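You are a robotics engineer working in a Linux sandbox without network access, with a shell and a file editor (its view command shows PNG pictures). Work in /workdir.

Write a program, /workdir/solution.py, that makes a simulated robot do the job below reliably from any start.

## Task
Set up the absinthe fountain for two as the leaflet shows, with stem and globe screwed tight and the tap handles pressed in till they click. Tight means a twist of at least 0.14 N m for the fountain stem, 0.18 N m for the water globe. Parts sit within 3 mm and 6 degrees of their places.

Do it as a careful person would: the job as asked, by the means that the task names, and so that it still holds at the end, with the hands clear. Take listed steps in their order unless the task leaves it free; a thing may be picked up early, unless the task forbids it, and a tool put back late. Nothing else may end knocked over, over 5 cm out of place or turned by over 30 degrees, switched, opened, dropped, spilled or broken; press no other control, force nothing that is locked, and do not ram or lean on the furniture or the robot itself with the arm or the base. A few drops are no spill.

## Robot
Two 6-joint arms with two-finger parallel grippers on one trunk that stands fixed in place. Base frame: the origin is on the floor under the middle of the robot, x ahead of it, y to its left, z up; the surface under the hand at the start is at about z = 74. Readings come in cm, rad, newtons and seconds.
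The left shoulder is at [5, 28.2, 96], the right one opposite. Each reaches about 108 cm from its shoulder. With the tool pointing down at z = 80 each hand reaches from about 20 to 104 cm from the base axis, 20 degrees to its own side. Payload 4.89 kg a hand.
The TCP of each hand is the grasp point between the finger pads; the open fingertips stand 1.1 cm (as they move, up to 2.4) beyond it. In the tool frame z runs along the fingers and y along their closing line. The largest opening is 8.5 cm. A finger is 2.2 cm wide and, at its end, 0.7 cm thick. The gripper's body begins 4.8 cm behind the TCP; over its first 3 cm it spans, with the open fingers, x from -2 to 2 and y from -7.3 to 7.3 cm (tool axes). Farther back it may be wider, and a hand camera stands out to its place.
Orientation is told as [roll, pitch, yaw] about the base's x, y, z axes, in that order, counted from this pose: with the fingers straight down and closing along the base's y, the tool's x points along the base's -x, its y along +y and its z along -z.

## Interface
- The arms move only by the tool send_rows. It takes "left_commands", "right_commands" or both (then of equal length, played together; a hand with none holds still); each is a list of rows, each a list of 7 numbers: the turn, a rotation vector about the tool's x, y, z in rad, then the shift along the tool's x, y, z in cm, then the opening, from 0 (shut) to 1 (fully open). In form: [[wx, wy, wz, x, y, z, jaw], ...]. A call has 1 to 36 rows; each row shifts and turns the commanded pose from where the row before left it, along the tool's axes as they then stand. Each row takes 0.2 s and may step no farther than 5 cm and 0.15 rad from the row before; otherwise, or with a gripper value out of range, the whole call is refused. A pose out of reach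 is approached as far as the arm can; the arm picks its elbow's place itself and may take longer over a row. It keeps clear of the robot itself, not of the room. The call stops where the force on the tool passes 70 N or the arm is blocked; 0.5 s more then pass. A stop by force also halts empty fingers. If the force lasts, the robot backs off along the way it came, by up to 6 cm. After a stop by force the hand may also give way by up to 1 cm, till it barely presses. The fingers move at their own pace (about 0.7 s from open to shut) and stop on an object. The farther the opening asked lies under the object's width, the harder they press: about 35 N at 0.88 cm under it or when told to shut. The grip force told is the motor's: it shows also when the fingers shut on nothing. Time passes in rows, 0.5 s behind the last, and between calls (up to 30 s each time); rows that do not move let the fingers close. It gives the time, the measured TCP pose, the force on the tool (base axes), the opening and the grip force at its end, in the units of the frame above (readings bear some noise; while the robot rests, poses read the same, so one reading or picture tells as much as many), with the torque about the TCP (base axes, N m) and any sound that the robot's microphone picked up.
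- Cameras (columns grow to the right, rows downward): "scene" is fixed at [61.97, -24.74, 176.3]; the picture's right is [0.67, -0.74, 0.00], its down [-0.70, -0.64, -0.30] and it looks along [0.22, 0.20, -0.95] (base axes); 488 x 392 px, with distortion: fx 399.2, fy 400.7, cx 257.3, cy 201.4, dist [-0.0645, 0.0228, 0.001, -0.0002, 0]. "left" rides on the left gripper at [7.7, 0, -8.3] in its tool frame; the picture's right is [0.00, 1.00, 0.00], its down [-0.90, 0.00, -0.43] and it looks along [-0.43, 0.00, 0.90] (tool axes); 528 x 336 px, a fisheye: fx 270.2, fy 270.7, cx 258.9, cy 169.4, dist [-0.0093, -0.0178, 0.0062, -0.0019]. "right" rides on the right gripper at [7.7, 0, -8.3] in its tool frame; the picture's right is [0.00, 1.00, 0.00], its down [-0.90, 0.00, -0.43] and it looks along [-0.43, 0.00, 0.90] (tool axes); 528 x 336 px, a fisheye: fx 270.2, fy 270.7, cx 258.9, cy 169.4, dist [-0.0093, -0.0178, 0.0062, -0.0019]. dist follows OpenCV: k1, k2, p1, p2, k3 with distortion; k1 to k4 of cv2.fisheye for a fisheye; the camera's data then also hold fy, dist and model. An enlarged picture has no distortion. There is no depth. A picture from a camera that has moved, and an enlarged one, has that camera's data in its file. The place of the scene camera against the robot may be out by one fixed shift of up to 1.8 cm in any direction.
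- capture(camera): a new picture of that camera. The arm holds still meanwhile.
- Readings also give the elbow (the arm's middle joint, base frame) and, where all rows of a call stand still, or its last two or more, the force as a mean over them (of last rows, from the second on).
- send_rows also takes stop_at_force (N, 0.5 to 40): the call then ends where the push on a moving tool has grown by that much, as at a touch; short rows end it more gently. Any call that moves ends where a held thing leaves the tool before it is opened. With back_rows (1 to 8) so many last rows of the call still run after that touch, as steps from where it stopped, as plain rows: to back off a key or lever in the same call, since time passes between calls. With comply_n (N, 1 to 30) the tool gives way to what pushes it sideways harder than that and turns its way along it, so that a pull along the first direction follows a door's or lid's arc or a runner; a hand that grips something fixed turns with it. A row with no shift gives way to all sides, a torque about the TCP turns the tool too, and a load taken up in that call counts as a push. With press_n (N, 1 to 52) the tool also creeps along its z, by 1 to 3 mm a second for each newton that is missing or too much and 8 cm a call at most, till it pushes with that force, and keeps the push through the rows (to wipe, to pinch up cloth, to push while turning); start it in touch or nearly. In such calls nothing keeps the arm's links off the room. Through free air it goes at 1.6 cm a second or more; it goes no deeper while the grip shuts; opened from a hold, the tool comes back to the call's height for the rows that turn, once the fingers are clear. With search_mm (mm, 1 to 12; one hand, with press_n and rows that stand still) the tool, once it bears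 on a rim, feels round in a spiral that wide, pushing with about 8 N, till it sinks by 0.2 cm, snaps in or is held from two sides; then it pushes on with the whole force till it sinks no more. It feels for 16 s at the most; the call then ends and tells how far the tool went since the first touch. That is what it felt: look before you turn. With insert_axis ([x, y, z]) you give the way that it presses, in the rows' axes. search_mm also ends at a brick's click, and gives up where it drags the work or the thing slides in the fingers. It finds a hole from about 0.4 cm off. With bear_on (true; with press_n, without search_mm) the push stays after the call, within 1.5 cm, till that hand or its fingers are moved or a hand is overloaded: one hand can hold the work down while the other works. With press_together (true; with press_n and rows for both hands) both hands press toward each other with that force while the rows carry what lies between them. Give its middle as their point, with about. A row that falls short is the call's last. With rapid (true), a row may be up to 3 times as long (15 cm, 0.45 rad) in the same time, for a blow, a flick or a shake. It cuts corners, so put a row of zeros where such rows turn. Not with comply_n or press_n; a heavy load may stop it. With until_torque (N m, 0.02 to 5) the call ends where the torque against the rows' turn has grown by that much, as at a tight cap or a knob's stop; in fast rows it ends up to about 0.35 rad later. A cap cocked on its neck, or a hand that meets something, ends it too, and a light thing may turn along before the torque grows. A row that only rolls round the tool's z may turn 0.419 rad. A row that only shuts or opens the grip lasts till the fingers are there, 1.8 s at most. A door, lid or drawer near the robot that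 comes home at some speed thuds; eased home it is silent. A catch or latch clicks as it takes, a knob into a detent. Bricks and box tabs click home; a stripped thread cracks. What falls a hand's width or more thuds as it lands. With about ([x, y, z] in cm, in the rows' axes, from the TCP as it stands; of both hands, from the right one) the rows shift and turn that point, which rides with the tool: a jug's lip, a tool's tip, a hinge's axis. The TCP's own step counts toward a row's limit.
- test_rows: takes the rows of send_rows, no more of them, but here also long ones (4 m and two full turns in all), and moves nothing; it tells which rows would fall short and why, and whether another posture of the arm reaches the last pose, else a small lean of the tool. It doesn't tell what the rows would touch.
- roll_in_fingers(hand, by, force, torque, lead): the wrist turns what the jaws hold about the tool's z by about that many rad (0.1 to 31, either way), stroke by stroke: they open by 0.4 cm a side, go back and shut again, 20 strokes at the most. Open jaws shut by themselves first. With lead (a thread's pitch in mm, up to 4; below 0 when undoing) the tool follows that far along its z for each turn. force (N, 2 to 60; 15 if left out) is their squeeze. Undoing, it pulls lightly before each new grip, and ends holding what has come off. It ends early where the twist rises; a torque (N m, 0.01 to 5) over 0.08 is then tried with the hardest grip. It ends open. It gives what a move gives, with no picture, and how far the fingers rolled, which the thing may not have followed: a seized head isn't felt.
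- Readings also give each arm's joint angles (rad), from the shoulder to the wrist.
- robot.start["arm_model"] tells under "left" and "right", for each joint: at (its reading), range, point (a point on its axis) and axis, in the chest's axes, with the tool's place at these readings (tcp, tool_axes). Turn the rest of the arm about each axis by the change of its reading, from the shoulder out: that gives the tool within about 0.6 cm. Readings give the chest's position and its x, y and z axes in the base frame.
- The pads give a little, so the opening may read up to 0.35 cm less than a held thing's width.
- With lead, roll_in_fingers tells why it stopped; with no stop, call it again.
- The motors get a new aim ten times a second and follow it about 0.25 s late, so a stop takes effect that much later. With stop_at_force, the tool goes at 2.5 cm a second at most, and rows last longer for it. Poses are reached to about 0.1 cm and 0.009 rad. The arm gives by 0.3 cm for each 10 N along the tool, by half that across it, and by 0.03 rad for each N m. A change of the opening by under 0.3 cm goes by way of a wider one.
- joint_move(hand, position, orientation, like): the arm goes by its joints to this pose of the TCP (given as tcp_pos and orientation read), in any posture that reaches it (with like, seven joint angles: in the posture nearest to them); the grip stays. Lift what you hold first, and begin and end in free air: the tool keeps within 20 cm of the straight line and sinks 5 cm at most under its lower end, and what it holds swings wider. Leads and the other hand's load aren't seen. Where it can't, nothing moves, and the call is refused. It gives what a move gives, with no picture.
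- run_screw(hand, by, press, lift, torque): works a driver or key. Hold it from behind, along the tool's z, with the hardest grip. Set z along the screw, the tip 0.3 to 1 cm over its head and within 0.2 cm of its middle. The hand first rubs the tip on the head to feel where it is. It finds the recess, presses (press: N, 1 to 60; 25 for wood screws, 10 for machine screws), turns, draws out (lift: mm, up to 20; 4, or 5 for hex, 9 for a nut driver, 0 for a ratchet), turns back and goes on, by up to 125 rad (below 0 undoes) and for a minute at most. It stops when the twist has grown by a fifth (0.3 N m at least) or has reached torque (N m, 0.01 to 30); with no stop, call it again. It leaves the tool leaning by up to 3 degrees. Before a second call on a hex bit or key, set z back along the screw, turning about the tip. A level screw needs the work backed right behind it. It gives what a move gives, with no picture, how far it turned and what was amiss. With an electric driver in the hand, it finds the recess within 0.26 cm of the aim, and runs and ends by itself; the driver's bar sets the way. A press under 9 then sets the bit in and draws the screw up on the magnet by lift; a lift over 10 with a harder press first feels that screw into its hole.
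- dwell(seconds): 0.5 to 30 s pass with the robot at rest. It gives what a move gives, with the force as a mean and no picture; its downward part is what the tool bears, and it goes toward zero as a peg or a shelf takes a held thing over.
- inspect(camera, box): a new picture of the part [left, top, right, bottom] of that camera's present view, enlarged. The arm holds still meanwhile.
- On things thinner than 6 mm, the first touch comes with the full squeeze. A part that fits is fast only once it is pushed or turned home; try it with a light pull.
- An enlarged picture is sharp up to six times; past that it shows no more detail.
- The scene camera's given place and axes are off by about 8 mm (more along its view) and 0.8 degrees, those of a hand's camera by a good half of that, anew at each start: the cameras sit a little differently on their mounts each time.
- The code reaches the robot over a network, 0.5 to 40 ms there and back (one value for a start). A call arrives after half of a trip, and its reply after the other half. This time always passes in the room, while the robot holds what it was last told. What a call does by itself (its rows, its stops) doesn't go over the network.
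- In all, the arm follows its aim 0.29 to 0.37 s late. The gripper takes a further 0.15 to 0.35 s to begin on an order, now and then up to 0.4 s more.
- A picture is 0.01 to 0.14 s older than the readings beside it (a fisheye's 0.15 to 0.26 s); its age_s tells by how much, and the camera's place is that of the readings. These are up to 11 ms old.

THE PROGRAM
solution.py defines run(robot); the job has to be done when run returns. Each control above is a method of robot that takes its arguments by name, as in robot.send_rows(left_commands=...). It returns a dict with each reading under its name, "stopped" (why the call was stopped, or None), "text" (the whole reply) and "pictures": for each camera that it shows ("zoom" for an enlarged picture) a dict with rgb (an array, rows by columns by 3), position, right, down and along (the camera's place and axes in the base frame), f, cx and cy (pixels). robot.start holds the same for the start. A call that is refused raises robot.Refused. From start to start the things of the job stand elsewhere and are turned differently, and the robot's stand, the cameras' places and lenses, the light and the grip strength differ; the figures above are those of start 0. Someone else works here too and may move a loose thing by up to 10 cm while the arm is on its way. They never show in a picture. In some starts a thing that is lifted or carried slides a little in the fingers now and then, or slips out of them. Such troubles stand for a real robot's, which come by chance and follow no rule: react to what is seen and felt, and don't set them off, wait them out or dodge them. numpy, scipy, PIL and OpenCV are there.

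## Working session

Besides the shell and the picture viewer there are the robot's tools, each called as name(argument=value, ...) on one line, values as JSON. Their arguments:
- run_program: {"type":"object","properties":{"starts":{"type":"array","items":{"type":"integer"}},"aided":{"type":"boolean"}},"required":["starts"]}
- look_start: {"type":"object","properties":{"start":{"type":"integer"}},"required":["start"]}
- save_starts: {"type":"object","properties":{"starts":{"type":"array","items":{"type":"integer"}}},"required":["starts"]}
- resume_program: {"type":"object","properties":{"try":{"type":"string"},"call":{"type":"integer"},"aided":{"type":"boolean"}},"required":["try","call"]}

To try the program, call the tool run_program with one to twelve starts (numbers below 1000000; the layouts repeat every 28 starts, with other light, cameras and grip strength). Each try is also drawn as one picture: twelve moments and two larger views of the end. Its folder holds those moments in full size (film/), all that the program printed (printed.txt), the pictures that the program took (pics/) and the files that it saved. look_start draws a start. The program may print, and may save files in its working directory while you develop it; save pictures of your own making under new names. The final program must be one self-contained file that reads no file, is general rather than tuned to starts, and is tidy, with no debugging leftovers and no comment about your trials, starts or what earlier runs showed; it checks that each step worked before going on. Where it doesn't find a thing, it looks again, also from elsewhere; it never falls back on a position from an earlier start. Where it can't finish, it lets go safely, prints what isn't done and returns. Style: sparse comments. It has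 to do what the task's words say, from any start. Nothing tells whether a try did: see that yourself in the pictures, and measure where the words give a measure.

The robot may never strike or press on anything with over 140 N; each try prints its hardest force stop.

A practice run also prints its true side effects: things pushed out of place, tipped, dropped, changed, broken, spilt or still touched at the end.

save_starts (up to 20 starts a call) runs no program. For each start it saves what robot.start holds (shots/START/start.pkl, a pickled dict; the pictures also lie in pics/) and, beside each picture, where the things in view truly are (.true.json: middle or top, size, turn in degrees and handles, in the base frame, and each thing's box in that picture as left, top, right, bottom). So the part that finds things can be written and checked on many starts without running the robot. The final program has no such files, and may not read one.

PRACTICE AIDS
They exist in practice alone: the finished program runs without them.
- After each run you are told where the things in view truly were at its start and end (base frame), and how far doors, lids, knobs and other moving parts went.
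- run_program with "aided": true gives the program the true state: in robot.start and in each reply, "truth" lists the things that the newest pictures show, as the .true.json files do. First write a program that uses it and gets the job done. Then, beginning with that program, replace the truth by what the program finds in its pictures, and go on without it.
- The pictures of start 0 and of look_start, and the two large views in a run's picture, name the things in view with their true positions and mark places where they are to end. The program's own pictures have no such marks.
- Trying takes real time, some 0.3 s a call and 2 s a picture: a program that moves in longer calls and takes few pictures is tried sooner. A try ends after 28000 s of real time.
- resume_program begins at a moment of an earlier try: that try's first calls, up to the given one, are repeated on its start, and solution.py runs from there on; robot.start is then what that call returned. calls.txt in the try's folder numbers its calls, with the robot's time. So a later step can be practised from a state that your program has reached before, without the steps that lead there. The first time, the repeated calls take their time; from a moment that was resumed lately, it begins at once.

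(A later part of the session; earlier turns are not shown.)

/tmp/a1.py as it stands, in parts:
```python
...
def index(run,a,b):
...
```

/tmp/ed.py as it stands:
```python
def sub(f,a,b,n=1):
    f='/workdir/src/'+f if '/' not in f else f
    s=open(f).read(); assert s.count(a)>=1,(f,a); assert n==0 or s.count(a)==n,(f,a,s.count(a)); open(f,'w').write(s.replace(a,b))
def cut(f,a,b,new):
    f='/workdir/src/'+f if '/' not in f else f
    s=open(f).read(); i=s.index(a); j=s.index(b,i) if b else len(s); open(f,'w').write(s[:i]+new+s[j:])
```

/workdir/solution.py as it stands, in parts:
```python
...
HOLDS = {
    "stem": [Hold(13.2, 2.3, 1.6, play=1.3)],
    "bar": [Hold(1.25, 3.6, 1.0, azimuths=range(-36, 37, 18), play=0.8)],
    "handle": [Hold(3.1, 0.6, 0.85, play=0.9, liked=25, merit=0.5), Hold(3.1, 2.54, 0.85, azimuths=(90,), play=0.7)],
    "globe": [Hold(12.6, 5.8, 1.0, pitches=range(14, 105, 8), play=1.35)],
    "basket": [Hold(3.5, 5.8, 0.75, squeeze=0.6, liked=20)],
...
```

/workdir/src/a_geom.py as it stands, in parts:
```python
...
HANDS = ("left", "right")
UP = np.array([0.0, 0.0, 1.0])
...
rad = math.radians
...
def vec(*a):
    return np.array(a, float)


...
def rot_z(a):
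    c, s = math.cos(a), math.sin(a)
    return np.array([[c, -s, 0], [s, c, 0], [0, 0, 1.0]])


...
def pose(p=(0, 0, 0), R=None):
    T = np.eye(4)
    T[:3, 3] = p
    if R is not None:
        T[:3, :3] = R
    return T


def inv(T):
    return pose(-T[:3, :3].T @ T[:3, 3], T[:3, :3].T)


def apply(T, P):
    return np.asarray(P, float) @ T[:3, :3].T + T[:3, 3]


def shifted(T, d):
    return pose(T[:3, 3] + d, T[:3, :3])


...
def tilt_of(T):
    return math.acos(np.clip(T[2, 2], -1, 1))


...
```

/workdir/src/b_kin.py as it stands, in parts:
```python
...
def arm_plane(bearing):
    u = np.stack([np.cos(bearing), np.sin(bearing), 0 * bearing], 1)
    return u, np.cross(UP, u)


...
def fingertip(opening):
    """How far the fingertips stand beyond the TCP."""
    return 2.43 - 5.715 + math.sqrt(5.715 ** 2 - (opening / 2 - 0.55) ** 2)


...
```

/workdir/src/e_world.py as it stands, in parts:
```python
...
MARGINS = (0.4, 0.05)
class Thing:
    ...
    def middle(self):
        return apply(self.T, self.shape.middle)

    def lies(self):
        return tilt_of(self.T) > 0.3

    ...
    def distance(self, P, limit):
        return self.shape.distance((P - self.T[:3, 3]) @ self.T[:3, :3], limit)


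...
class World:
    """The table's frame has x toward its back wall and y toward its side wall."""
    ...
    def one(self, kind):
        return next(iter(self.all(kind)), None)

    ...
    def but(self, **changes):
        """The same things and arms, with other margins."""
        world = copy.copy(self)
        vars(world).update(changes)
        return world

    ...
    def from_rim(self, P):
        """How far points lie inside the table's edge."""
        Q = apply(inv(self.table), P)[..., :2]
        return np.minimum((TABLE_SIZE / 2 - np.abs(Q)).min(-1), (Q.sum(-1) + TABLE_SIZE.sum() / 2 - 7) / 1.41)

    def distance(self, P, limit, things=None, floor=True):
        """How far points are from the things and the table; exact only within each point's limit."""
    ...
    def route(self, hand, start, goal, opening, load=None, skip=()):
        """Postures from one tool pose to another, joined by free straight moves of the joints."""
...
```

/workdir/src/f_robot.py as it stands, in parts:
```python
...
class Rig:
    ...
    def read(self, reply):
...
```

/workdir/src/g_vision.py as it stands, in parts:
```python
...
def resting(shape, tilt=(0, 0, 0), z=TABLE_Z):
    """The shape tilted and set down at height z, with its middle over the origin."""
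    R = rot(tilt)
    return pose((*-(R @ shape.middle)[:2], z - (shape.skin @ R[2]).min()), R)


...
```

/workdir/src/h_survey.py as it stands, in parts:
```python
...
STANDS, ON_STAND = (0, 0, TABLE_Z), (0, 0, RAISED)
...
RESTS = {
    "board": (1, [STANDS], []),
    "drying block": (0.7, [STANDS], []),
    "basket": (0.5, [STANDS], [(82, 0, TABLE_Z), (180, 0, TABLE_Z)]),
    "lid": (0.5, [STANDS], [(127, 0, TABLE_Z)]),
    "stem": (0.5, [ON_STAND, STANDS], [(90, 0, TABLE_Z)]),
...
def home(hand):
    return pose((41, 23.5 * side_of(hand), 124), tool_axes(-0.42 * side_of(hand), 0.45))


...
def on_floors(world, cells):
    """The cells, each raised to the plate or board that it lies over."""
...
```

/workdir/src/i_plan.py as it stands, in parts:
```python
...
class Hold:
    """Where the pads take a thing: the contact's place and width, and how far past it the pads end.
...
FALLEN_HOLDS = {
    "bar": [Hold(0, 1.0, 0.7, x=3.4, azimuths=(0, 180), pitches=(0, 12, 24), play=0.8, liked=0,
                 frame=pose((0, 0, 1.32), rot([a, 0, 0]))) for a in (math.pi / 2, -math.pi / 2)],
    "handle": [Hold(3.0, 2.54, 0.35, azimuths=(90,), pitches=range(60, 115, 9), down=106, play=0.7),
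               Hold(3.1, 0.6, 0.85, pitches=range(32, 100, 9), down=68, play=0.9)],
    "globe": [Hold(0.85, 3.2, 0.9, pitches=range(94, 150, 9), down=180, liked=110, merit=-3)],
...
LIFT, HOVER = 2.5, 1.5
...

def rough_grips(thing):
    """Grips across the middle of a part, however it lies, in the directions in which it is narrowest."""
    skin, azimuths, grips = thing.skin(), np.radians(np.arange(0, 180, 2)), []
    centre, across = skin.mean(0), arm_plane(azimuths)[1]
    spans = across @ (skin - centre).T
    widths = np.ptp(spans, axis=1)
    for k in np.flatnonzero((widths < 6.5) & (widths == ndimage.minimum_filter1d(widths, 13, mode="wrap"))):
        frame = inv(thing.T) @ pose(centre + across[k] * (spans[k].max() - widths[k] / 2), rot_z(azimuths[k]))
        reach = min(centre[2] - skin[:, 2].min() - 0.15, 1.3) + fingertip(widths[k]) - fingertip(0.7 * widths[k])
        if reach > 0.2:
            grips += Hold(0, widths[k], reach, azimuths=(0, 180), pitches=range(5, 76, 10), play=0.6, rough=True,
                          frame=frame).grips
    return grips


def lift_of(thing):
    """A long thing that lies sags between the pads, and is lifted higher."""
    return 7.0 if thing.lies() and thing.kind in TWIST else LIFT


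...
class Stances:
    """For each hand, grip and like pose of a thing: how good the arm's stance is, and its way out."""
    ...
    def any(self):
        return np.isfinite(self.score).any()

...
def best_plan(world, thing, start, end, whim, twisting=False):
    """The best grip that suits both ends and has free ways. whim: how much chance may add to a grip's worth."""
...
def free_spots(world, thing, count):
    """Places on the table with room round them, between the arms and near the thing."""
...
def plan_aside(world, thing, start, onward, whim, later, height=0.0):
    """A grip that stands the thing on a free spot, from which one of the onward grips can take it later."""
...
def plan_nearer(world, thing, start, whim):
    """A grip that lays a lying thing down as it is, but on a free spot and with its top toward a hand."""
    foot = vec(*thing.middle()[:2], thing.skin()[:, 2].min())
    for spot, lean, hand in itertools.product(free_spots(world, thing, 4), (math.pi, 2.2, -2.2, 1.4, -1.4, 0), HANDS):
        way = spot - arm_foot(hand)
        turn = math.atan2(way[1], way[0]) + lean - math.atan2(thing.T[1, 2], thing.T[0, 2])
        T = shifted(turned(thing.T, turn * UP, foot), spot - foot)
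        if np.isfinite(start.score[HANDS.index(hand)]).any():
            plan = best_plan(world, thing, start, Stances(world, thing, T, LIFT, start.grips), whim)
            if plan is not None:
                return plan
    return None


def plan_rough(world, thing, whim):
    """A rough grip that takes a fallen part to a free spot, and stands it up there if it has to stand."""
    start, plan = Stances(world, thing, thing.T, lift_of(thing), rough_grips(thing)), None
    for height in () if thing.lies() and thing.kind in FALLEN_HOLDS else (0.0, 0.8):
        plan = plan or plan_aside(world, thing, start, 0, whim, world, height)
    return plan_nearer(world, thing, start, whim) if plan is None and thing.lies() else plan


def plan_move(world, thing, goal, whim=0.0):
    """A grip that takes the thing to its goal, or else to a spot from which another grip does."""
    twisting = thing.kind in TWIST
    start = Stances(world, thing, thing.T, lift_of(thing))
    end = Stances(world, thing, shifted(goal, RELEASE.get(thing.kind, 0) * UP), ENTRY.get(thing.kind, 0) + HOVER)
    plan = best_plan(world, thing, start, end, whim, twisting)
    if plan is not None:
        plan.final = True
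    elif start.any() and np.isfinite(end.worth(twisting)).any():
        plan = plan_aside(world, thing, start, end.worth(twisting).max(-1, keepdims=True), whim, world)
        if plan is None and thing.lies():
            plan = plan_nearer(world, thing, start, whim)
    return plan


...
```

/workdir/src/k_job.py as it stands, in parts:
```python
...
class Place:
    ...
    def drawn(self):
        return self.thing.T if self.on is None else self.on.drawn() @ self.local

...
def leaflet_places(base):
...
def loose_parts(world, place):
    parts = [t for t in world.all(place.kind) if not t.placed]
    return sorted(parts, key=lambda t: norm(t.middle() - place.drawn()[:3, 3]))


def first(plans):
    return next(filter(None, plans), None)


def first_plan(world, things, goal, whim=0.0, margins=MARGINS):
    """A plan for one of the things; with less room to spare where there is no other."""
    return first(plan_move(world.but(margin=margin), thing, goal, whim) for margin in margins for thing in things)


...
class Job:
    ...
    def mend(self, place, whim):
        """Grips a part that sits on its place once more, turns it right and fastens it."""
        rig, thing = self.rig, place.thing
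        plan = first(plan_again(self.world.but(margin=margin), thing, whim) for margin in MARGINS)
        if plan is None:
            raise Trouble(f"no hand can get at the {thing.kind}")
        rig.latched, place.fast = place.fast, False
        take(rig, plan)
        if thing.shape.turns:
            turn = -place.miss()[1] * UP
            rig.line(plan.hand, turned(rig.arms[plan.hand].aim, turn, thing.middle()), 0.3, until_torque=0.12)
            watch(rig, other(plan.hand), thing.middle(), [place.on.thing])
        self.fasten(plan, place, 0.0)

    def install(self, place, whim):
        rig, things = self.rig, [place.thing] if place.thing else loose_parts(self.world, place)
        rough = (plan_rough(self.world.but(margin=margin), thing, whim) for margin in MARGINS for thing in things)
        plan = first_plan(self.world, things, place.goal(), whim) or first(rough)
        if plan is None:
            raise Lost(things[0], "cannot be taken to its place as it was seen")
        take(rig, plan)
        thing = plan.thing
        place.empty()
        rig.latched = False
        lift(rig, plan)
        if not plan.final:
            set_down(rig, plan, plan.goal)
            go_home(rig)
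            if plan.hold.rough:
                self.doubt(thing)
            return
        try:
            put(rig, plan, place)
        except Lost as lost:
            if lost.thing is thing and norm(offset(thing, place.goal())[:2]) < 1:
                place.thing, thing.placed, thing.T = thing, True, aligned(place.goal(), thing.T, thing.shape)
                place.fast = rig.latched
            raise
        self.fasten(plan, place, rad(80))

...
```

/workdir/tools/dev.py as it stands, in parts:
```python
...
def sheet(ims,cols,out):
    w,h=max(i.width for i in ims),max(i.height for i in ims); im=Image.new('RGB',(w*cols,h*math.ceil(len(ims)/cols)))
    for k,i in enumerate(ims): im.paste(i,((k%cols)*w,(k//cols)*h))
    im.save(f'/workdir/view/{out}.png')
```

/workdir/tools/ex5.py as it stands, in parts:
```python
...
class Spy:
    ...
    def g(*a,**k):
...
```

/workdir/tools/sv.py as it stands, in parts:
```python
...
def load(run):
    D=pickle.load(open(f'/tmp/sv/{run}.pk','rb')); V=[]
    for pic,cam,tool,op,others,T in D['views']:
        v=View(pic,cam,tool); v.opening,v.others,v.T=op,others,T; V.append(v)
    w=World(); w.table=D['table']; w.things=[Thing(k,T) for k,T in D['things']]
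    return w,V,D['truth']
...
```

```bash
cd /workdir && export OMP_NUM_THREADS=1 && python - <<'EOF'
exec(open('/tmp/ed.py').read())
sub('k_job.py','def first(plans):','def any_of(plans):')
sub('k_job.py','return first(plan_move','return any_of(plan_move')
sub('k_job.py','plan = first(plan_again','plan = any_of(plan_again')
sub('k_job.py','or first(rough)','or any_of(rough)')
EOF
cat > tools/dropplan.py <<'EOF'
"""Offline: drop a part at random near its way and see whether a chain of plans gets it to its place. usage: kind n [seed]"""
exec(open('/workdir/tools/dev.py').read())
WORLDS=pickle.load(open('/workdir/tools/worlds.pk','rb'))
def truth_world(n):
    w=World(); w.table=WORLDS[n][0]; w.things=[Thing(k,T) for k,T in WORLDS[n][1]]
    for h,a in w.arms.items(): a.T=a.aim=home(h)
    return w
def scene(kind,rng,rest=None):
    while True:
        n=int(rng.integers(20)); w=truth_world(n); places=leaflet_places(w.one('base'))
        ks=[i for i,p in enumerate(places) if p.kind==kind]; k=ks[rng.integers(len(ks))]
        try:
            for p in places[:k]:
                t=loose_parts(w,p)[0]; t.T=p.drawn(); t.placed=True; p.thing=t
            t=loose_parts(w,places[k])[0]
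        except IndexError: continue
        goal=places[k].drawn(); rests=RESTS[kind][2] or RESTS[kind][1][-2:]
        if kind in('bar','basket','lid','glass') and rng.random()<0.4: rests=[STANDS]
        tx,ty,_=rest or rests[rng.integers(len(rests))]
        for _ in range(50):
            s=rng.random(); c=(s*goal[:3,3]+(1-s)*t.middle()+rng.normal(0,4,3))*[1,1,0]
            c=on_floors(w,c[None])[0]
            T=shifted(pose(R=rot_z(rng.uniform(0,6.3)))@resting(t.shape,(rad(tx),rad(ty),0)),c); P=apply(T,t.shape.skin)
            if w.from_rim(P).min()>1 and w.distance(P,np.full(len(P),3.),[u for u in w.things if u is not t],False).min()>-0.03:
                t.T=T; return n,w,t,goal
def chain(w,t,goal):
    out=[]
    for _ in range(4):
        p=first_plan(w,[t],goal) or any_of(plan_rough(w.but(margin=m),t,0) for m in MARGINS)
        if p is None: return out+['NONE']
        G=p.start@inv(p.grip)
        out.append(f"{p.hand[0].upper()}{math.degrees(math.acos(-G[2,2])):.0f}{'rough%.1f'%p.hold.width if p.hold.rough else ''}"+('' if p.final else f'>{math.degrees(tilt_of(p.goal)):.0f}'))
        if p.final: return out
        t.T=shifted(p.goal,(74-apply(p.goal,t.shape.skin)[:,2].min())*UP)
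    return out+['LOOP']
if __name__=='__main__':
    kind,count=sys.argv[1],int(sys.argv[2]); s0=int(sys.argv[3]) if len(sys.argv)>3 else 0
    for seed in range(s0,s0+count):
        n,w,t,goal=scene(kind,np.random.default_rng(seed)); t0=time.process_time()
        rel=apply(inv(w.one('base').T),t.middle()); info=f'{kind} seed {seed} layout {n} at {t.middle().round(1)} rel {rel.round(1)} tilt {math.degrees(tilt_of(t.T)):.0f}'
        print(info,' '.join(chain(w,t,goal)),f'{time.process_time()-t0:.0f}s',flush=True)
EOF
timeout 560 python -u tools/dropplan.py handle 40;  cat /tmp/sv_new.txt | cut -c1-200 | tail -n +11
```

```text
handle seed 0 layout 17 at [68.  43.6 75.2] rel [-40.6 -15.    1.2] tilt 68 L30 1s
handle seed 1 layout 9 at [84.8 48.5 75.2] rel [-38.4  -5.9   1.2] tilt 68 L30 0s
handle seed 2 layout 16 at [77.8 19.  74.8] rel [10.6 12.6  0.8] tilt 106 L8>106 R46 13s
handle seed 3 layout 16 at [85.1  9.8 76.6] rel [1.4 5.3 2.6] tilt 106 L46 1s
handle seed 4 layout 14 at [84.8 -1.2 75.2] rel [-9.8 -6.4  1.2] tilt 68 NONE 1s
handle seed 5 layout 13 at [77.7 12.8 74.8] rel [ 6.  10.5  0.8] tilt 106 L10 1s
handle seed 6 layout 8 at [82.8  8.  75.2] rel [-12.2 -17.9   1.2] tilt 68 L14 1s
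handle seed 7 layout 18 at [82.5 -5.5 77. ] rel [ 2.8 -4.7  3. ] tilt 68 L56>0 R22 1s
handle seed 8 layout 14 at [ 87.9 -10.9  76.6] rel [-12.9   3.3   2.6] tilt 106 R8>106 L46 9s
handle seed 9 layout 8 at [79.   3.2 75.2] rel [ -8.3 -13.2   1.2] tilt 68 L6 1s
handle seed 10 layout 15 at [81.4  9.4 76.6] rel [-11.4  -1.6   2.6] tilt 106 R46 1s
handle seed 11 layout 2 at [78.4 10.5 75.2] rel [-2.5 -9.6  1.2] tilt 68 R9>68 L30 12s
handle seed 12 layout 12 at [79.1 15.5 75.2] rel [-15.2  -4.5   1.2] tilt 68 NONE 1s
handle seed 13 layout 17 at [80.2 21.8 76.4] rel [-18.8  -2.8   2.4] tilt 68 L46 1s
handle seed 14 layout 3 at [65.1 10.7 75.2] rel [-16.4 -18.4   1.2] tilt 68 L38 1s
handle seed 15 layout 18 at [73.7 15.2 75.2] rel [-17.6 -14.2   1.2] tilt 68 R46 1s
handle seed 16 layout 10 at [75.4 16.3 75.2] rel [-18.3  -7.6   1.2] tilt 68 L6 1s
handle seed 17 layout 14 at [74.3 -2.1 76.6] rel [ 0.7 -5.5  2.6] tilt 106 L35rough2.5>106 R46>0 R22 4s
handle seed 18 layout 17 at [72.3 36.4 74.8] rel [-33.4 -10.7   0.8] tilt 106 L19 1s
handle seed 19 layout 11 at [80.4 28.8 74.8] rel [-14.3 -11.5   0.8] tilt 106 L46 1s
handle seed 20 layout 17 at [72.6 22.6 74.8] rel [-19.6 -10.4   0.8] tilt 106 L19 1s
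handle seed 21 layout 6 at [92.2 11.1 76.6] rel [5.8 4.4 2.6] tilt 106 L35rough3.9>106 L46 1s
handle seed 22 layout 15 at [62.5 18.2 75.2] rel [-20.2 -20.5   1.2] tilt 68 R38 1s
handle seed 23 layout 0 at [61.3 33.9 74.8] rel [-35.9 -21.7   0.8] tilt 106 L25rough3.9>106 R46 2s
handle seed 24 layout 7 at [65.6  9.3 75.2] rel [-11.3 -17.4   1.2] tilt 68 R38 1s
handle seed 25 layout 10 at [65.5 -5.7 75.2] rel [  3.7 -17.5   1.2] tilt 68 L22 1s
handle seed 26 layout 17 at [81.1 43.  75.2] rel [-40.   -1.9   1.2] tilt 68 NONE 1s
handle seed 27 layout 0 at [66.2 35.9 74.8] rel [-37.9 -16.8   0.8] tilt 106 L19 1s
handle seed 28 layout 13 at [78.3  5.8 74.8] rel [-0.9  9.1  0.8] tilt 106 L37 1s
handle seed 29 layout 18 at [78.2 10.6 75.2] rel [-13.2  -9.5   1.2] tilt 68 L30 1s
handle seed 30 layout 2 at [69.8 23.5 75.2] rel [-15.5 -18.2   1.2] tilt 68 L30 1s
handle seed 31 layout 10 at [74.8  9.1 74.8] rel [-11.1  -8.2   0.8] tilt 106 L35rough3.8>106 R46 2s
handle seed 32 layout 17 at [80.2 21.5 76.4] rel [-18.5  -2.8   2.4] tilt 68 L22 1s
handle seed 33 layout 17 at [82.4 -5.6 76.6] rel [ 8.6 -0.6  2.6] tilt 106 L46 1s
handle seed 34 layout 1 at [78.8 17.8 74.8] rel [6.7 8.5 0.8] tilt 106 L46 1s
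handle seed 35 layout 2 at [84.   5.9 77. ] rel [ 2.1 -4.   3. ] tilt 68 R27>68 L30 14s
handle seed 36 layout 7 at [77.8 -5.8 76.6] rel [ 3.8 -5.2  2.6] tilt 106 R25rough2.6>106 R46 2s
handle seed 37 layout 3 at [63.7 36.8 75.2] rel [-42.4 -17.5   1.2] tilt 68 L46 0s
handle seed 38 layout 4 at [83.4  6.8 74.8] rel [ -0.4 -14.8   0.8] tilt 106 L10>106 L46 12s
handle seed 39 layout 19 at [60.5 35.5 74.8] rel [-37.  -18.8   0.8] tilt 106 L1>106 R46 12s
011_start14 43s ok   board:0.69,0.68,0.32x dryin:0.67,0.36x,0.33x baske:0.63,0.21x,0.18x lid:0.61,0.25x,0.23x stem:0.57,0.38x,0.34x,0.27 glass:0.46,0.41,0.20x,0.16x spoon:0.59,0.56,0.31x,0.26x spoon:0
011_start3 40s ok   board:0.64,0.63,0.25x dryin:0.70,0.34x,0.28x baske:0.61,0.20x,0.19x lid:0.58,0.26x,0.25x stem:0.47,0.41x,0.24x,0.17x glass:0.43,0.40,0.17x,0.17x spoon:0.50,0.48,0.30x,0.29x spoon:0
011_start7 43s ok   board:0.72,0.71,0.32x dryin:0.73,0.37x,0.33x baske:0.64,0.23x,0.21x lid:0.61,0.25x,0.24x stem:0.57,0.39x,0.19x,0.17x glass:0.44,0.43,0.22x,0.16x spoon:0.50,0.50,0.33x,0.27x spoon:0
```

```bash
cd /workdir && export OMP_NUM_THREADS=1 && cat > /tmp/a6.py <<'EOF'
exec(open('/workdir/tools/dropplan.py').read().split("if __name__")[0])
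def top(w,t,r=9,res=0.03):
    c=t.middle(); im=Image.new('RGB',(int(2*r/res),)*2,'white'); d=ImageDraw.Draw(im)
    px=lambda P:np.c_[r-(P[:,1]-c[1]),r-(P[:,0]-c[0])]/res
    for u in sorted(w.things,key=lambda u:u is t):
        for s in u.shape.skins:
            P=apply(u.T,s); h=cv2.convexHull(px(P).astype(np.float32))[:,0]
            d.polygon([tuple(p) for p in h.tolist()],outline='red' if u is t else 'blue' if P[:,2].min()<80 else 'gray')
    return im
if __name__=='__main__':
  ims=[]
  for seed in map(int,sys.argv[2:]):
    n,w,t,goal=scene(sys.argv[1],np.random.default_rng(seed)); im=top(w,t); ImageDraw.Draw(im).text((3,3),str(seed),fill='black'); ims.append(im)
    print(seed,[(round(h.width,1)) for h in dict.fromkeys(g[0] for g in rough_grips(t))])
  sheet(ims,3,'top')
EOF
timeout 100 python /tmp/a6.py handle 4 12 26
```

```text
4 [np.float64(1.6)]
12 [np.float64(1.6)]
26 [np.float64(1.6)]
```

View /workdir/view/top.png

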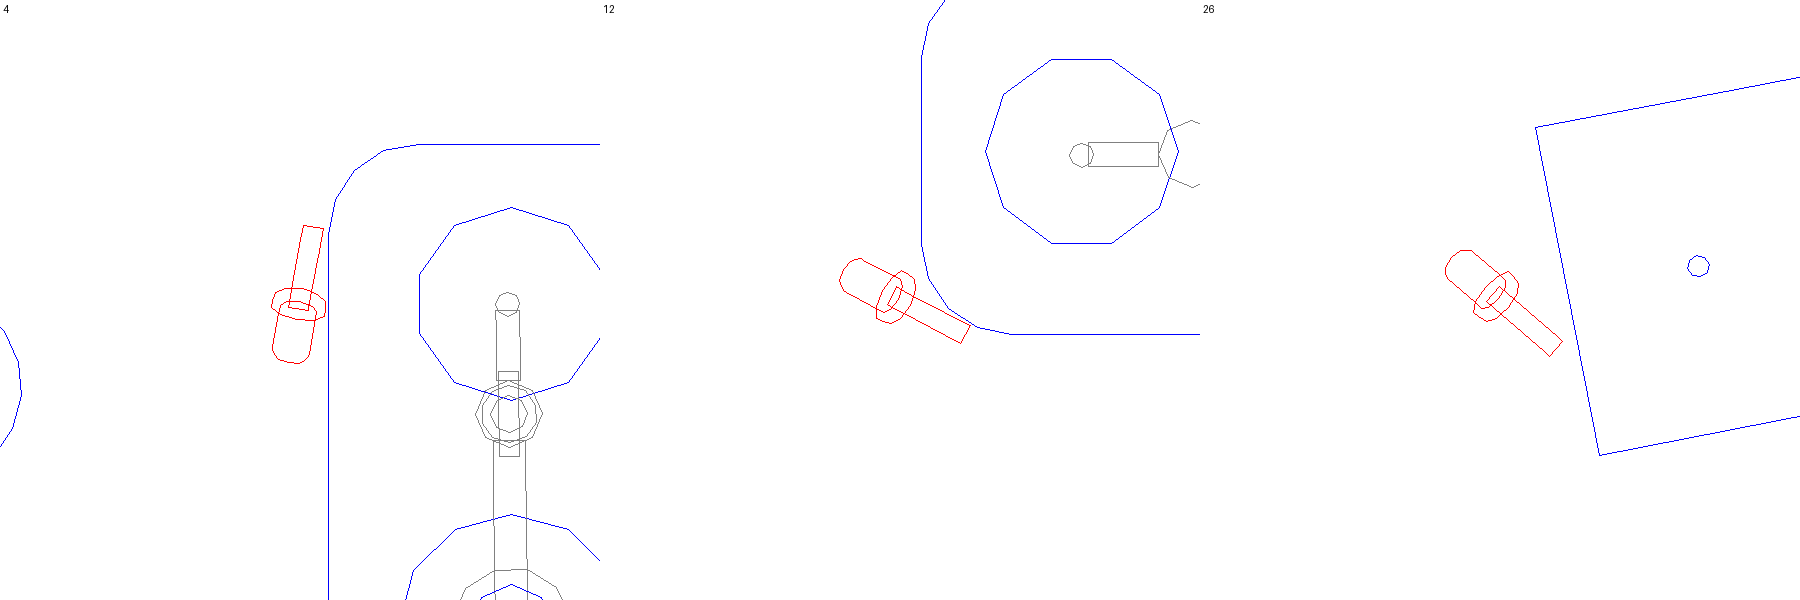

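```bash
cd /workdir && export OMP_NUM_THREADS=1 && python - <<'EOF'
exec(open('/tmp/ed.py').read())
cut('i_plan.py','def rough_grips(thing):','def lift_of(thing):','''def rough_holds(thing, whim):
    """Holds from above across a part, however it lies; the narrowest and most central ones first."""
    skin, azimuths = thing.skin(), np.radians(np.arange(0, 180, 1.5))
    centre, across = skin.mean(0), arm_plane(azimuths)[1]
    spans = across @ (skin - centre).T
    widths, rng = np.ptp(spans, axis=1), np.random.default_rng(round(100 * whim))
    ways = itertools.product(np.roll(range(len(widths)), -widths.argmin())[::10], (0, 0.27, -0.27))
    for k, aside in sorted(ways, key=lambda way: widths[way[0]] + 8 * abs(way[1]) + whim * rng.normal()):
        frame = inv(thing.T) @ pose(centre + across[k] * (spans[k].max() - widths[k] / 2), rot_z(azimuths[k]))
        reach = min(centre[2] - skin[:, 2].min() - 0.15, 1.3)
        if widths[k] < 6.5 and reach > 0.4:
            yield Hold(0, widths[k], reach + fingertip(widths[k]) - fingertip(0.7 * widths[k]),
                       aside * thing.shape.radius, (0, 180), range(5, 76, 10), play=0.5, rough=True, frame=frame)


''')
cut('i_plan.py','def plan_rough(world','def plan_move(','''def plan_rough(world, thing, whim):
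    """A rough grip that takes a fallen part to a free spot, and stands it up there if it has to stand."""
    for hold in rough_holds(thing, whim):
        start, plan = Stances(world, thing, thing.T, lift_of(thing), hold.grips), None
        for height in () if thing.lies() and thing.kind in FALLEN_HOLDS else (0.0, 0.8):
            plan = plan or plan_aside(world, thing, start, 0, whim, world, height)
        if plan is None and thing.lies():
            plan = plan_nearer(world, thing, start, whim)
        if plan is not None:
            return plan
    return None


''')
sub('i_plan.py','''    foot = vec(*thing.middle()[:2], thing.skin()[:, 2].min())
    for spot, lean, hand in itertools.product(free_spots(world, thing, 4), (math.pi, 2.2, -2.2, 1.4, -1.4, 0), HANDS):
''','''    foot = vec(*thing.middle()[:2], thing.skin()[:, 2].min())
    hands = [hand for hand, score in zip(HANDS, start.score) if np.isfinite(score).any()]
    for spot, lean, hand in itertools.product(free_spots(world, thing, 4), (math.pi, 2.2, -2.2, 1.4, -1.4, 0), hands):
''')
sub('i_plan.py','''        if np.isfinite(start.score[HANDS.index(hand)]).any():
            plan = best_plan(world, thing, start, Stances(world, thing, T, LIFT, start.grips), whim)
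            if plan is not None:
                return plan
''','''        plan = best_plan(world, thing, start, Stances(world, thing, T, LIFT, start.grips), whim)
        if plan is not None:
            return plan
''')
EOF
for s in 4 12 26; do timeout 200 python -u tools/dropplan.py handle 1 $s; done; timeout 400 python -u tools/dropplan.py sugar 25; cat /tmp/sv_new.txt | cut -c1-200 | tail -n +14
```

```text
handle seed 4 layout 14 at [84.8 -1.2 75.2] rel [-9.8 -6.4  1.2] tilt 68 L15rough4.1>68 L38 4s
handle seed 12 layout 12 at [79.1 15.5 75.2] rel [-15.2  -4.5   1.2] tilt 68 L25rough3.3>68 R38 2s
handle seed 26 layout 17 at [81.1 43.  75.2] rel [-40.   -1.9   1.2] tilt 68 L35rough3.4>68 L38 2s
sugar seed 0 layout 17 at [ 91.6 -10.1  74.8] rel [13.1  8.6  0.8] tilt 0 R54 3s
sugar seed 1 layout 9 at [94.2 14.8 76.6] rel [-3.9 -0.1  2.6] tilt 0 NONE 6s
sugar seed 2 layout 16 at [81.6 -5.3 74.8] rel [-13.7   8.8   0.8] tilt 0 L38 1s
sugar seed 3 layout 16 at [82.1  8.  74.8] rel [-0.4  8.3  0.8] tilt 0 L38 1s
sugar seed 4 layout 14 at [59.3 -1.6 74.8] rel [15.7 -6.   0.8] tilt 0 L38 1s
sugar seed 5 layout 13 at [87.8 -7.7 76.6] rel [-13.4  -1.7   2.6] tilt 0 R35rough2.0>0 R46 3s
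sugar seed 6 layout 8 at [ 37.8 -11.3  74.8] rel [33.1  0.6  0.8] tilt 0 L46 0s
sugar seed 7 layout 18 at [ 95.9 -25.8  74.8] rel [22.6  9.3  0.8] tilt 0 R38 0s
sugar seed 8 layout 14 at [78.8 -8.9 76.6] rel [-3.8  1.3  2.6] tilt 0 NONE 12s
sugar seed 9 layout 8 at [40.2 -8.2 74.8] rel [30.6 -2.5  0.8] tilt 0 L46 0s
sugar seed 10 layout 15 at [ 85.5 -29.   74.8] rel [27.   2.5  0.8] tilt 0 R54 1s
sugar seed 11 layout 2 at [89.7 -7.6 74.8] rel [15.6  1.7  0.8] tilt 0 R25rough2.2>0 R38 4s
sugar seed 12 layout 12 at [86.  -6.9 76.6] rel [7.2 2.4 2.6] tilt 0 NONE 11s
sugar seed 13 layout 17 at [88.   8.4 76.6] rel [-5.4  5.   2.6] tilt 0 NONE 10s
sugar seed 14 layout 3 at [ 69.7 -12.   74.8] rel [  6.7 -15.7   0.8] tilt 0 L46 0s
sugar seed 15 layout 18 at [ 83.4 -18.8  74.8] rel [16.  -3.3  0.8] tilt 0 R38 0s
sugar seed 16 layout 10 at [87.8  4.  76.6] rel [-6.   4.8  2.6] tilt 0 NONE 10s
sugar seed 17 layout 14 at [41.4 -6.9 74.8] rel [33.6 -0.7  0.8] tilt 0 L46 0s
sugar seed 18 layout 17 at [87.5 -6.1 76.6] rel [9.1 4.5 2.6] tilt 0 R65rough1.6>0 R38 12s
sugar seed 19 layout 11 at [85.6 13.6 76.6] rel [-7.1  2.9  2.6] tilt 0 NONE 12s
sugar seed 20 layout 17 at [93.6 -1.8 74.8] rel [ 4.8 10.6  0.8] tilt 0 R55rough2.2>0 R38 4s
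sugar seed 21 layout 6 at [ 77.3 -11.3  74.8] rel [-19.5  13.5   0.8] tilt 0 R46 1s
sugar seed 22 layout 15 at [87.5 -5.6 76.6] rel [3.6 4.5 2.6] tilt 0 NONE 10s
sugar seed 23 layout 0 at [ 88.2 -16.5  74.8] rel [14.5  5.2  0.8] tilt 0 R22>0 L38 2s
sugar seed 24 layout 7 at [ 86.  -18.2  74.8] rel [16.2  3.   0.8] tilt 0 R38 0s
012_start0 45s ok   board:0.71,0.70,0.43x dryin:0.68,0.32x,0.27x baske:0.61,0.19x,0.19x lid:0.61,0.23x,0.23x stem:0.54,0.35x,0.28x glass:0.44,0.38,0.20x,0.13x spoon:0.48,0.46,0.40x,0.37x spoon:0.46,0.
012_start10 43s ok   board:0.72,0.71,0.39x dryin:0.70,0.34x,0.30x baske:0.60,0.20x,0.18x lid:0.61,0.27x,0.22x stem:0.52,0.36x,0.29x,0.22x glass:0.45,0.38,0.21x,0.19x spoon:0.47,0.45,0.28x,0.22x spoon:
012_start11 41s ok   board:0.61,0.59,0.08x dryin:0.64?,0.33?,0.32? baske:0.62,0.22x,0.17x lid:0.65,0.27x,0.24x stem:0.55,0.47x,0.45,0.38 glass:0.48,0.47,0.19x,0.18x spoon:0.58,0.53,0.38x,0.32x spoon:0
012_start17 43s ok   board:0.69,0.68,0.24x dryin:0.72,0.33x,0.32x baske:0.61,0.20x,0.18x lid:0.61,0.25x,0.24x stem:0.58,0.41x,0.33x,0.15x glass:0.42,0.31,0.17x,0.17x spoon:0.50,0.49,0.36x,0.27x spoon:
```

```bash
cd /workdir && export OMP_NUM_THREADS=1 && cat /tmp/sv_new.txt | cut -c1-100 | tail -n +18; (timeout 560 python -u tools/dropplan.py stem 16 > /tmp/dp1.txt; timeout 200 python -u tools/dropplan.py bar 12 >> /tmp/dp1.txt ) & timeout 280 python -u tools/dropplan.py spoon 20;  timeout 280 python -u tools/dropplan.py glass 16; cat /tmp/dp1.txt
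```

```text
spoon seed 0 layout 17 at [ 72.3 -13.6  74. ] rel [ 16.6 -10.7   0. ] tilt 0 R38 2s
spoon seed 1 layout 9 at [91.2 13.1 75.8] rel [-2.6 -3.3  1.8] tilt 0 NONE 126s
spoon seed 2 layout 16 at [ 78.8 -19.1  74. ] rel [-27.5  11.6   0. ] tilt 0 L22 1s
spoon seed 3 layout 16 at [ 81. -14.  74.] rel [-22.4   9.4   0. ] tilt 0 R12>0 L38 2s
spoon seed 4 layout 14 at [66.9  6.2 74. ] rel [  8.1 -13.8   0. ] tilt 0 L38 1s
spoon seed 5 layout 13 at [83.8 -6.7 75.8] rel [-12.9   2.4   1.8] tilt 0 R12>0 L38 2s
spoon seed 6 layout 8 at [41.6  2.3 74. ] rel [ 29. -13.   0.] tilt 0 L38 1s
spoon seed 7 layout 18 at [ 81.2 -17.6  74. ] rel [14.9 -5.6  0. ] tilt 0 L38>0 L12 2s
spoon seed 8 layout 14 at [78.9 -6.2 75.8] rel [-3.9 -1.4  1.8] tilt 0 NONE 1s
spoon seed 9 layout 8 at [44.4  6.4 74. ] rel [ 26.2 -17.    0. ] tilt 0 R38 4s
spoon seed 10 layout 15 at [ 65.1 -24.1  74. ] rel [ 22.1 -17.9   0. ] tilt 0 R22 1s
spoon seed 11 layout 2 at [ 86.3 -13.4  74. ] rel [21.4 -1.7  0. ] tilt 0 R12 1s
glass seed 0 layout 17 at [ 92.2 -28.8  79.3] rel [31.8  9.2  5.3] tilt 0 R54 3s
glass seed 1 layout 9 at [ 87.3 -19.6  76.7] rel [ 29.6 -10.6   2.7] tilt 88 L37 3s
glass seed 2 layout 16 at [81.6 19.3 79.3] rel [10.9  8.8  5.3] tilt 0 L46 2s
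glass seed 3 layout 16 at [90.8 -4.4 81.1] rel [-12.8  -0.4   7.1] tilt 0 L54 3s
glass seed 4 layout 14 at [ 40.2 -11.   76.7] rel [34.8  3.4  2.7] tilt 88 L42 2s
glass seed 5 layout 13 at [ 86.8 -22.9  76.7] rel [-28.7  -2.3   2.7] tilt 88 R18>0 L46 7s
glass seed 6 layout 8 at [39.1  3.  79.3] rel [ 31.5 -13.7   5.3] tilt 0 L46 3s
glass seed 7 layout 18 at [ 83.2 -28.4  76.7] rel [25.6 -3.2  2.7] tilt 88 R44 1s
glass seed 8 layout 14 at [ 68.8 -11.   78.5] rel [6.2 3.4 4.5] tilt 88 R37>0 L54 5s
glass seed 9 layout 8 at [ 57.5 -12.7  81.1] rel [13.5  2.3  7.1] tilt 0 L46 2s
glass seed 10 layout 15 at [ 83.  -22.4  79.3] rel [20.4 -0.   5.3] tilt 0 R46 2s
glass seed 11 layout 2 at [100.9 -18.1  76.7] rel [26.1 12.9  2.7] tilt 88 R38rough5.7>0 L46 6s
glass seed 12 layout 12 at [96.1 -1.5 76.7] rel [ 1.8 12.5  2.7] tilt 88 R30rough5.7>88 L42 18s
glass seed 13 layout 17 at [85.  10.2 78.5] rel [-7.2  2.   4.5] tilt 88 L44 1s
glass seed 14 layout 3 at [76.3 -5.9 79.3] rel [ 1.2 -8.7  5.3] tilt 0 L46 1s
glass seed 15 layout 18 at [ 81.1 -22.3  76.7] rel [19.6 -5.5  2.7] tilt 88 R44 1s
stem seed 0 layout 17 at [84.5 10.6 77.1] rel [-7.6  1.5  3.1] tilt 90 L35rough2.6>0 L38 7s
stem seed 1 layout 9 at [94.8 16.6 77.1] rel [-5.7  0.7  3.1] tilt 90 L25rough2.6>0 L38 4s
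stem seed 2 layout 16 at [86.2 17.2 77.1] rel [8.8 4.2 3.1] tilt 90 L58 1s
stem seed 3 layout 16 at [87.5 18.7 77.1] rel [10.3  2.9  3.1] tilt 90 L15rough2.6>0 L38 5s
stem seed 4 layout 14 at [86.1 -5.7 77.1] rel [-11.1  -1.9   3.1] tilt 90 L35rough2.6>0 R38 4s
stem seed 5 layout 13 at [84.6 11.8 77.1] rel [5.6 3.5 3.1] tilt 90 L25rough2.6>0 L38 4s
stem seed 6 layout 8 at [ 78.4 -11.6  77.1] rel [-7.5  1.6  3.1] tilt 90 R15rough2.6>0 L38 10s
stem seed 7 layout 18 at [88.9 19.  75.3] rel [-21.9   0.8   1.3] tilt 90 L5rough2.6>0 R38 7s
stem seed 8 layout 14 at [100.2  -3.4  75.3] rel [-25.2  -4.2   1.3] tilt 90 NONE 3s
stem seed 9 layout 8 at [83.5 -8.5 77.1] rel [-12.7  -1.4   3.1] tilt 90 R15rough2.6>0 L38 12s
stem seed 10 layout 15 at [83.8  8.6 77.1] rel [-10.6   0.8   3.1] tilt 90 L35rough2.6>0 L38 8s
stem seed 11 layout 2 at [91.7 18.7 77.1] rel [-10.7   3.7   3.1] tilt 90 L35rough2.6>0 L38 5s
stem seed 12 layout 12 at [86.4  4.9 77.1] rel [-4.6  2.8  3.1] tilt 90 R25rough2.6>90 R35rough2.6>0 L38 19s
stem seed 13 layout 17 at [80.8 11.1 77.1] rel [-8.1 -2.2  3.1] tilt 90 L15rough2.6>0 L38 6s
stem seed 14 layout 3 at [86.5  5.6 77.1] rel [-9.4  2.5  3.1] tilt 90 L35rough2.6>0 L38 5s
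stem seed 15 layout 18 at [78.4 26.2 75.3] rel [-28.8  -9.9   1.3] tilt 90 L5rough2.6>0 R38 7s
bar seed 0 layout 17 at [67.4  7.4 75.1] rel [ -4.4 -15.6   1.1] tilt 0 L38 1s
bar seed 1 layout 9 at [68.2 15.1 75.1] rel [ -7.  -25.9   1.1] tilt 180 L45rough3.5>180 L45rough3.5>180 L45rough3.5>180 L45rough3.5>180 LOOP 5s
bar seed 2 layout 16 at [77.9 16.6 75.1] rel [ 8.2 12.5  1.1] tilt 0 L38 1s
bar seed 3 layout 16 at [79.5  7.2 75.1] rel [-1.2 10.9  1.1] tilt 0 L38 1s
bar seed 4 layout 14 at [ 74.  -18.9  75.1] rel [ 1.  11.3  1.1] tilt 180 NONE 7s
bar seed 5 layout 13 at [70.9 17.5 75.1] rel [ 9.9 17.7  1.1] tilt 180 L35rough3.5>180 L35rough3.8>180 L35rough3.8>180 L35rough3.8>180 LOOP 6s
bar seed 6 layout 8 at [82.1  3.6 75.1] rel [-11.5 -13.5   1.1] tilt 0 L30 1s
bar seed 7 layout 18 at [82.2 -4.2 76.9] rel [ 1.5 -5.   2.9] tilt 180 R25rough3.5>180 L35rough3.5>180 L35rough3.5>180 L35rough3.5>180 LOOP 6s
bar seed 8 layout 14 at [64.5 -7.1 77.6] rel [10.5 -0.5  3.6] tilt 90 L24 2s
bar seed 9 layout 8 at [92.4  6.2 75.1] rel [-21.8 -16.    1.1] tilt 0 L12 1s
bar seed 10 layout 15 at [78.2 -2.8 76.9] rel [ 0.8 -4.8  2.9] tilt 0 R30 1s
bar seed 11 layout 2 at [78.7  3.3 75.8] rel [ 4.7 -9.3  1.8] tilt 90 L12 2s
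```

```bash
cd /workdir && export OMP_NUM_THREADS=1 && cat > /tmp/a7.py <<'EOF'
exec(open('/tmp/a6.py').read().split("if __name__")[0])
ims=[]
for seed in (1,8,12):
    n,w,t,goal=scene('spoon',np.random.default_rng(seed)); im=top(w,t,14,0.05); ImageDraw.Draw(im).text((3,3),str(seed),fill='black'); ims.append(im)
    for m in MARGINS:
        t0=time.time(); S=Stances(w.but(margin=m),t,t.T,LIFT); print(seed,m,np.isfinite(S.score).sum((1,2)),time.time()-t0,[ (HOLDS['spoon'].index(S.grips[g][0]),h) for h,g,k in zip(*np.nonzero(np.isfinite(S.score)))])
        if S.any():
            for spot in free_spots(w,t,4):
                t0=time.time(); E=Stances(w.but(margin=m),t,pose(spot),LIFT); print('  ',spot,np.isfinite(E.score).sum((1,2)),np.isfinite(E.score+S.score).sum(),time.time()-t0)
            h,g,k=[a[0] for a in np.nonzero(np.isfinite(S.score))]
            t0=time.time(); print('route',w.route(HANDS[h],home(HANDS[h]),shifted(S.tools[g,k],S.way_out[h,g,k]),S.grips[g][0].open),time.time()-t0)
sheet(ims,3,'top')
EOF
timeout 300 python /tmp/a7.py
```

```text
Traceback (most recent call last):
  File "/tmp/a7.py", line 1, in <module>
    exec(open('/tmp/a6.py').read().split("if __name__")[0])
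    ~~~~^^^^^^^^^^^^^^^^^^^^^^^^^^^^^^^^^^^^^^^^^^^^^^^^^^^
  File "<string>", line 1
    exec(open('/workdir/tools/dropplan.py').read().split("
                                                         ^
SyntaxError: unterminated string literal (detected at line 1)
```

View /workdir/view/top.png

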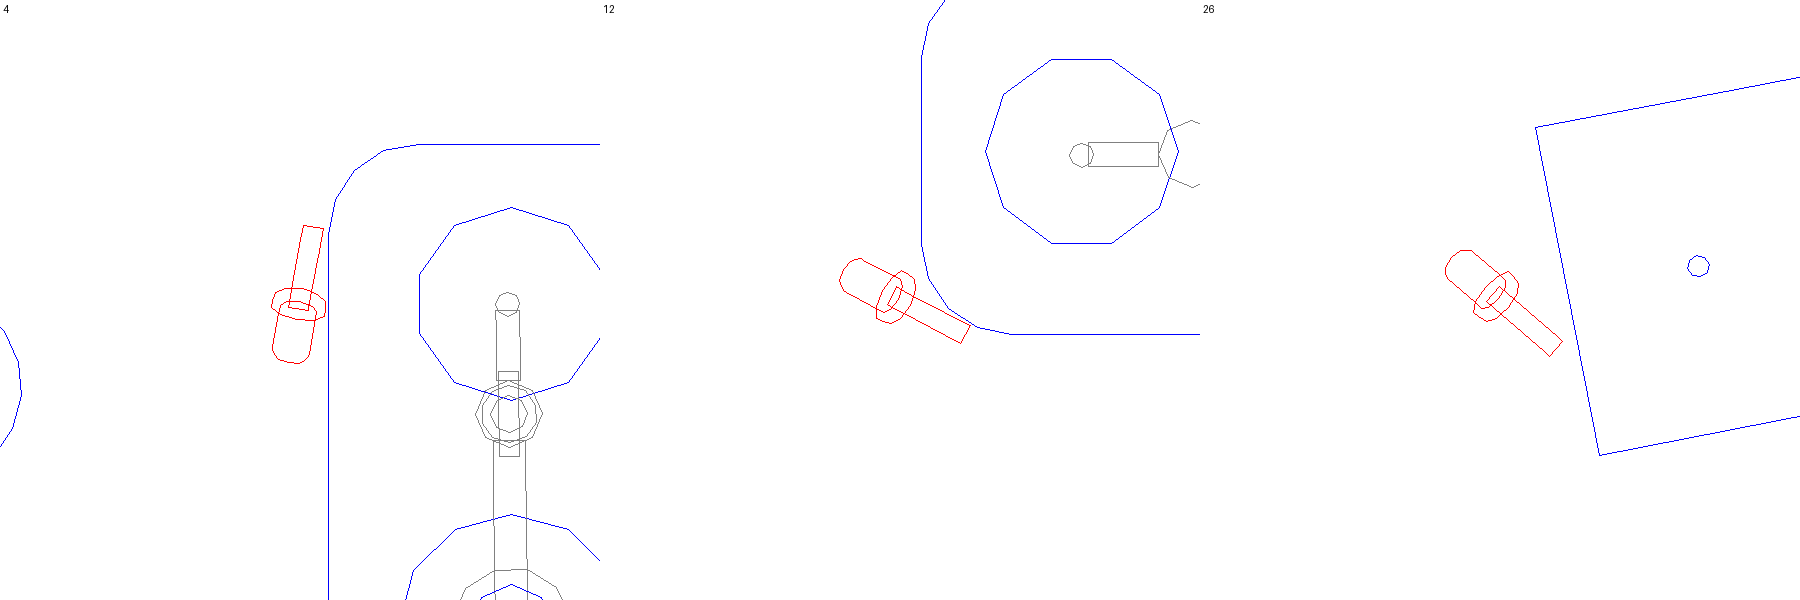

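```bash
cd /workdir && export OMP_NUM_THREADS=1 && python - <<'EOF'
s=open('/tmp/a6.py').read()
top=s[s.index('def top'):s.index("if __name__=='__main__':\n  ims")]
d=open('/workdir/tools/dropplan.py').read()
open('/workdir/tools/dropplan.py','w').write(d.replace("if __name__",top+"if __name__"))
s=open('/tmp/a7.py').read().replace('/tmp/a6.py','/workdir/tools/dropplan.py'); open('/tmp/a7.py','w').write(s)
EOF
timeout 300 python /tmp/a7.py
```

```text
1 0.4 [8 0] 0.12975478172302246 [(2, np.int64(0)), (2, np.int64(0)), (2, np.int64(0)), (2, np.int64(0)), (2, np.int64(0)), (2, np.int64(0)), (2, np.int64(0)), (2, np.int64(0))]
   [71.933 -3.685 74.   ] [30 32] 0 0.2227039337158203
   [ 92.668 -19.049  74.   ] [ 5 11] 0 0.12302851676940918
   [84.664 38.099 74.   ] [13  0] 0 0.07125401496887207
   [72.352 20.311 74.   ] [15 24] 0 0.10536646842956543
route [[ 0.031 -0.53   1.868  1.759  1.405 -0.353]
 [ 0.087  0.811  1.529  2.831  1.38  -0.34 ]] 0.016510963439941406
1 0.05 [8 0] 0.0670938491821289 [(2, np.int64(0)), (2, np.int64(0)), (2, np.int64(0)), (2, np.int64(0)), (2, np.int64(0)), (2, np.int64(0)), (2, np.int64(0)), (2, np.int64(0))]
   [71.933 -3.685 74.   ] [30 32] 0 0.12687182426452637
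   [ 92.668 -19.049  74.   ] [ 5 11] 0 0.07425236701965332
   [84.664 38.099 74.   ] [13  0] 0 0.05321359634399414
   [72.352 20.311 74.   ] [16 24] 1 0.11015701293945312
route [[ 0.031 -0.53   1.868  1.759  1.405 -0.353]
 [ 0.087  0.811  1.529  2.831  1.38  -0.34 ]] 0.018434762954711914
8 0.4 [0 0] 0.1556227207183838 []
8 0.05 [0 0] 0.13371491432189941 []
12 0.4 [0 9] 0.12771081924438477 [(3, np.int64(1)), (3, np.int64(1)), (3, np.int64(1)), (3, np.int64(1)), (3, np.int64(1)), (3, np.int64(1)), (3, np.int64(1)), (3, np.int64(1)), (3, np.int64(1))]
   [ 84. -27.  74.] [ 5 14] 4 0.07867622375488281
   [81. 30. 74.] [14  3] 3 0.06710195541381836
   [99. 21. 74.] [10  0] 0 0.05638480186462402
   [66.  0. 74.] [28 28] 7 0.15470409393310547
route [[ 0.031 -0.53   1.868  1.759  1.405 -0.353]
 [ 0.014  0.834  1.279  2.167  1.19  -1.428]] 0.01690220832824707
12 0.05 [0 9] 0.13343405723571777 [(3, np.int64(1)), (3, np.int64(1)), (3, np.int64(1)), (3, np.int64(1)), (3, np.int64(1)), (3, np.int64(1)), (3, np.int64(1)), (3, np.int64(1)), (3, np.int64(1))]
   [ 84. -27.  74.] [ 7 14] 4 0.08140420913696289
   [81. 30. 74.] [14  3] 3 0.06908869743347168
   [99. 21. 74.] [10  0] 0 0.06048011779785156
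   [66.  0. 74.] [28 28] 7 0.17111849784851074
route [[ 0.031 -0.53   1.868  1.759  1.405 -0.353]
 [ 0.014  0.834  1.279  2.167  1.19  -1.428]] 0.027518749237060547
```

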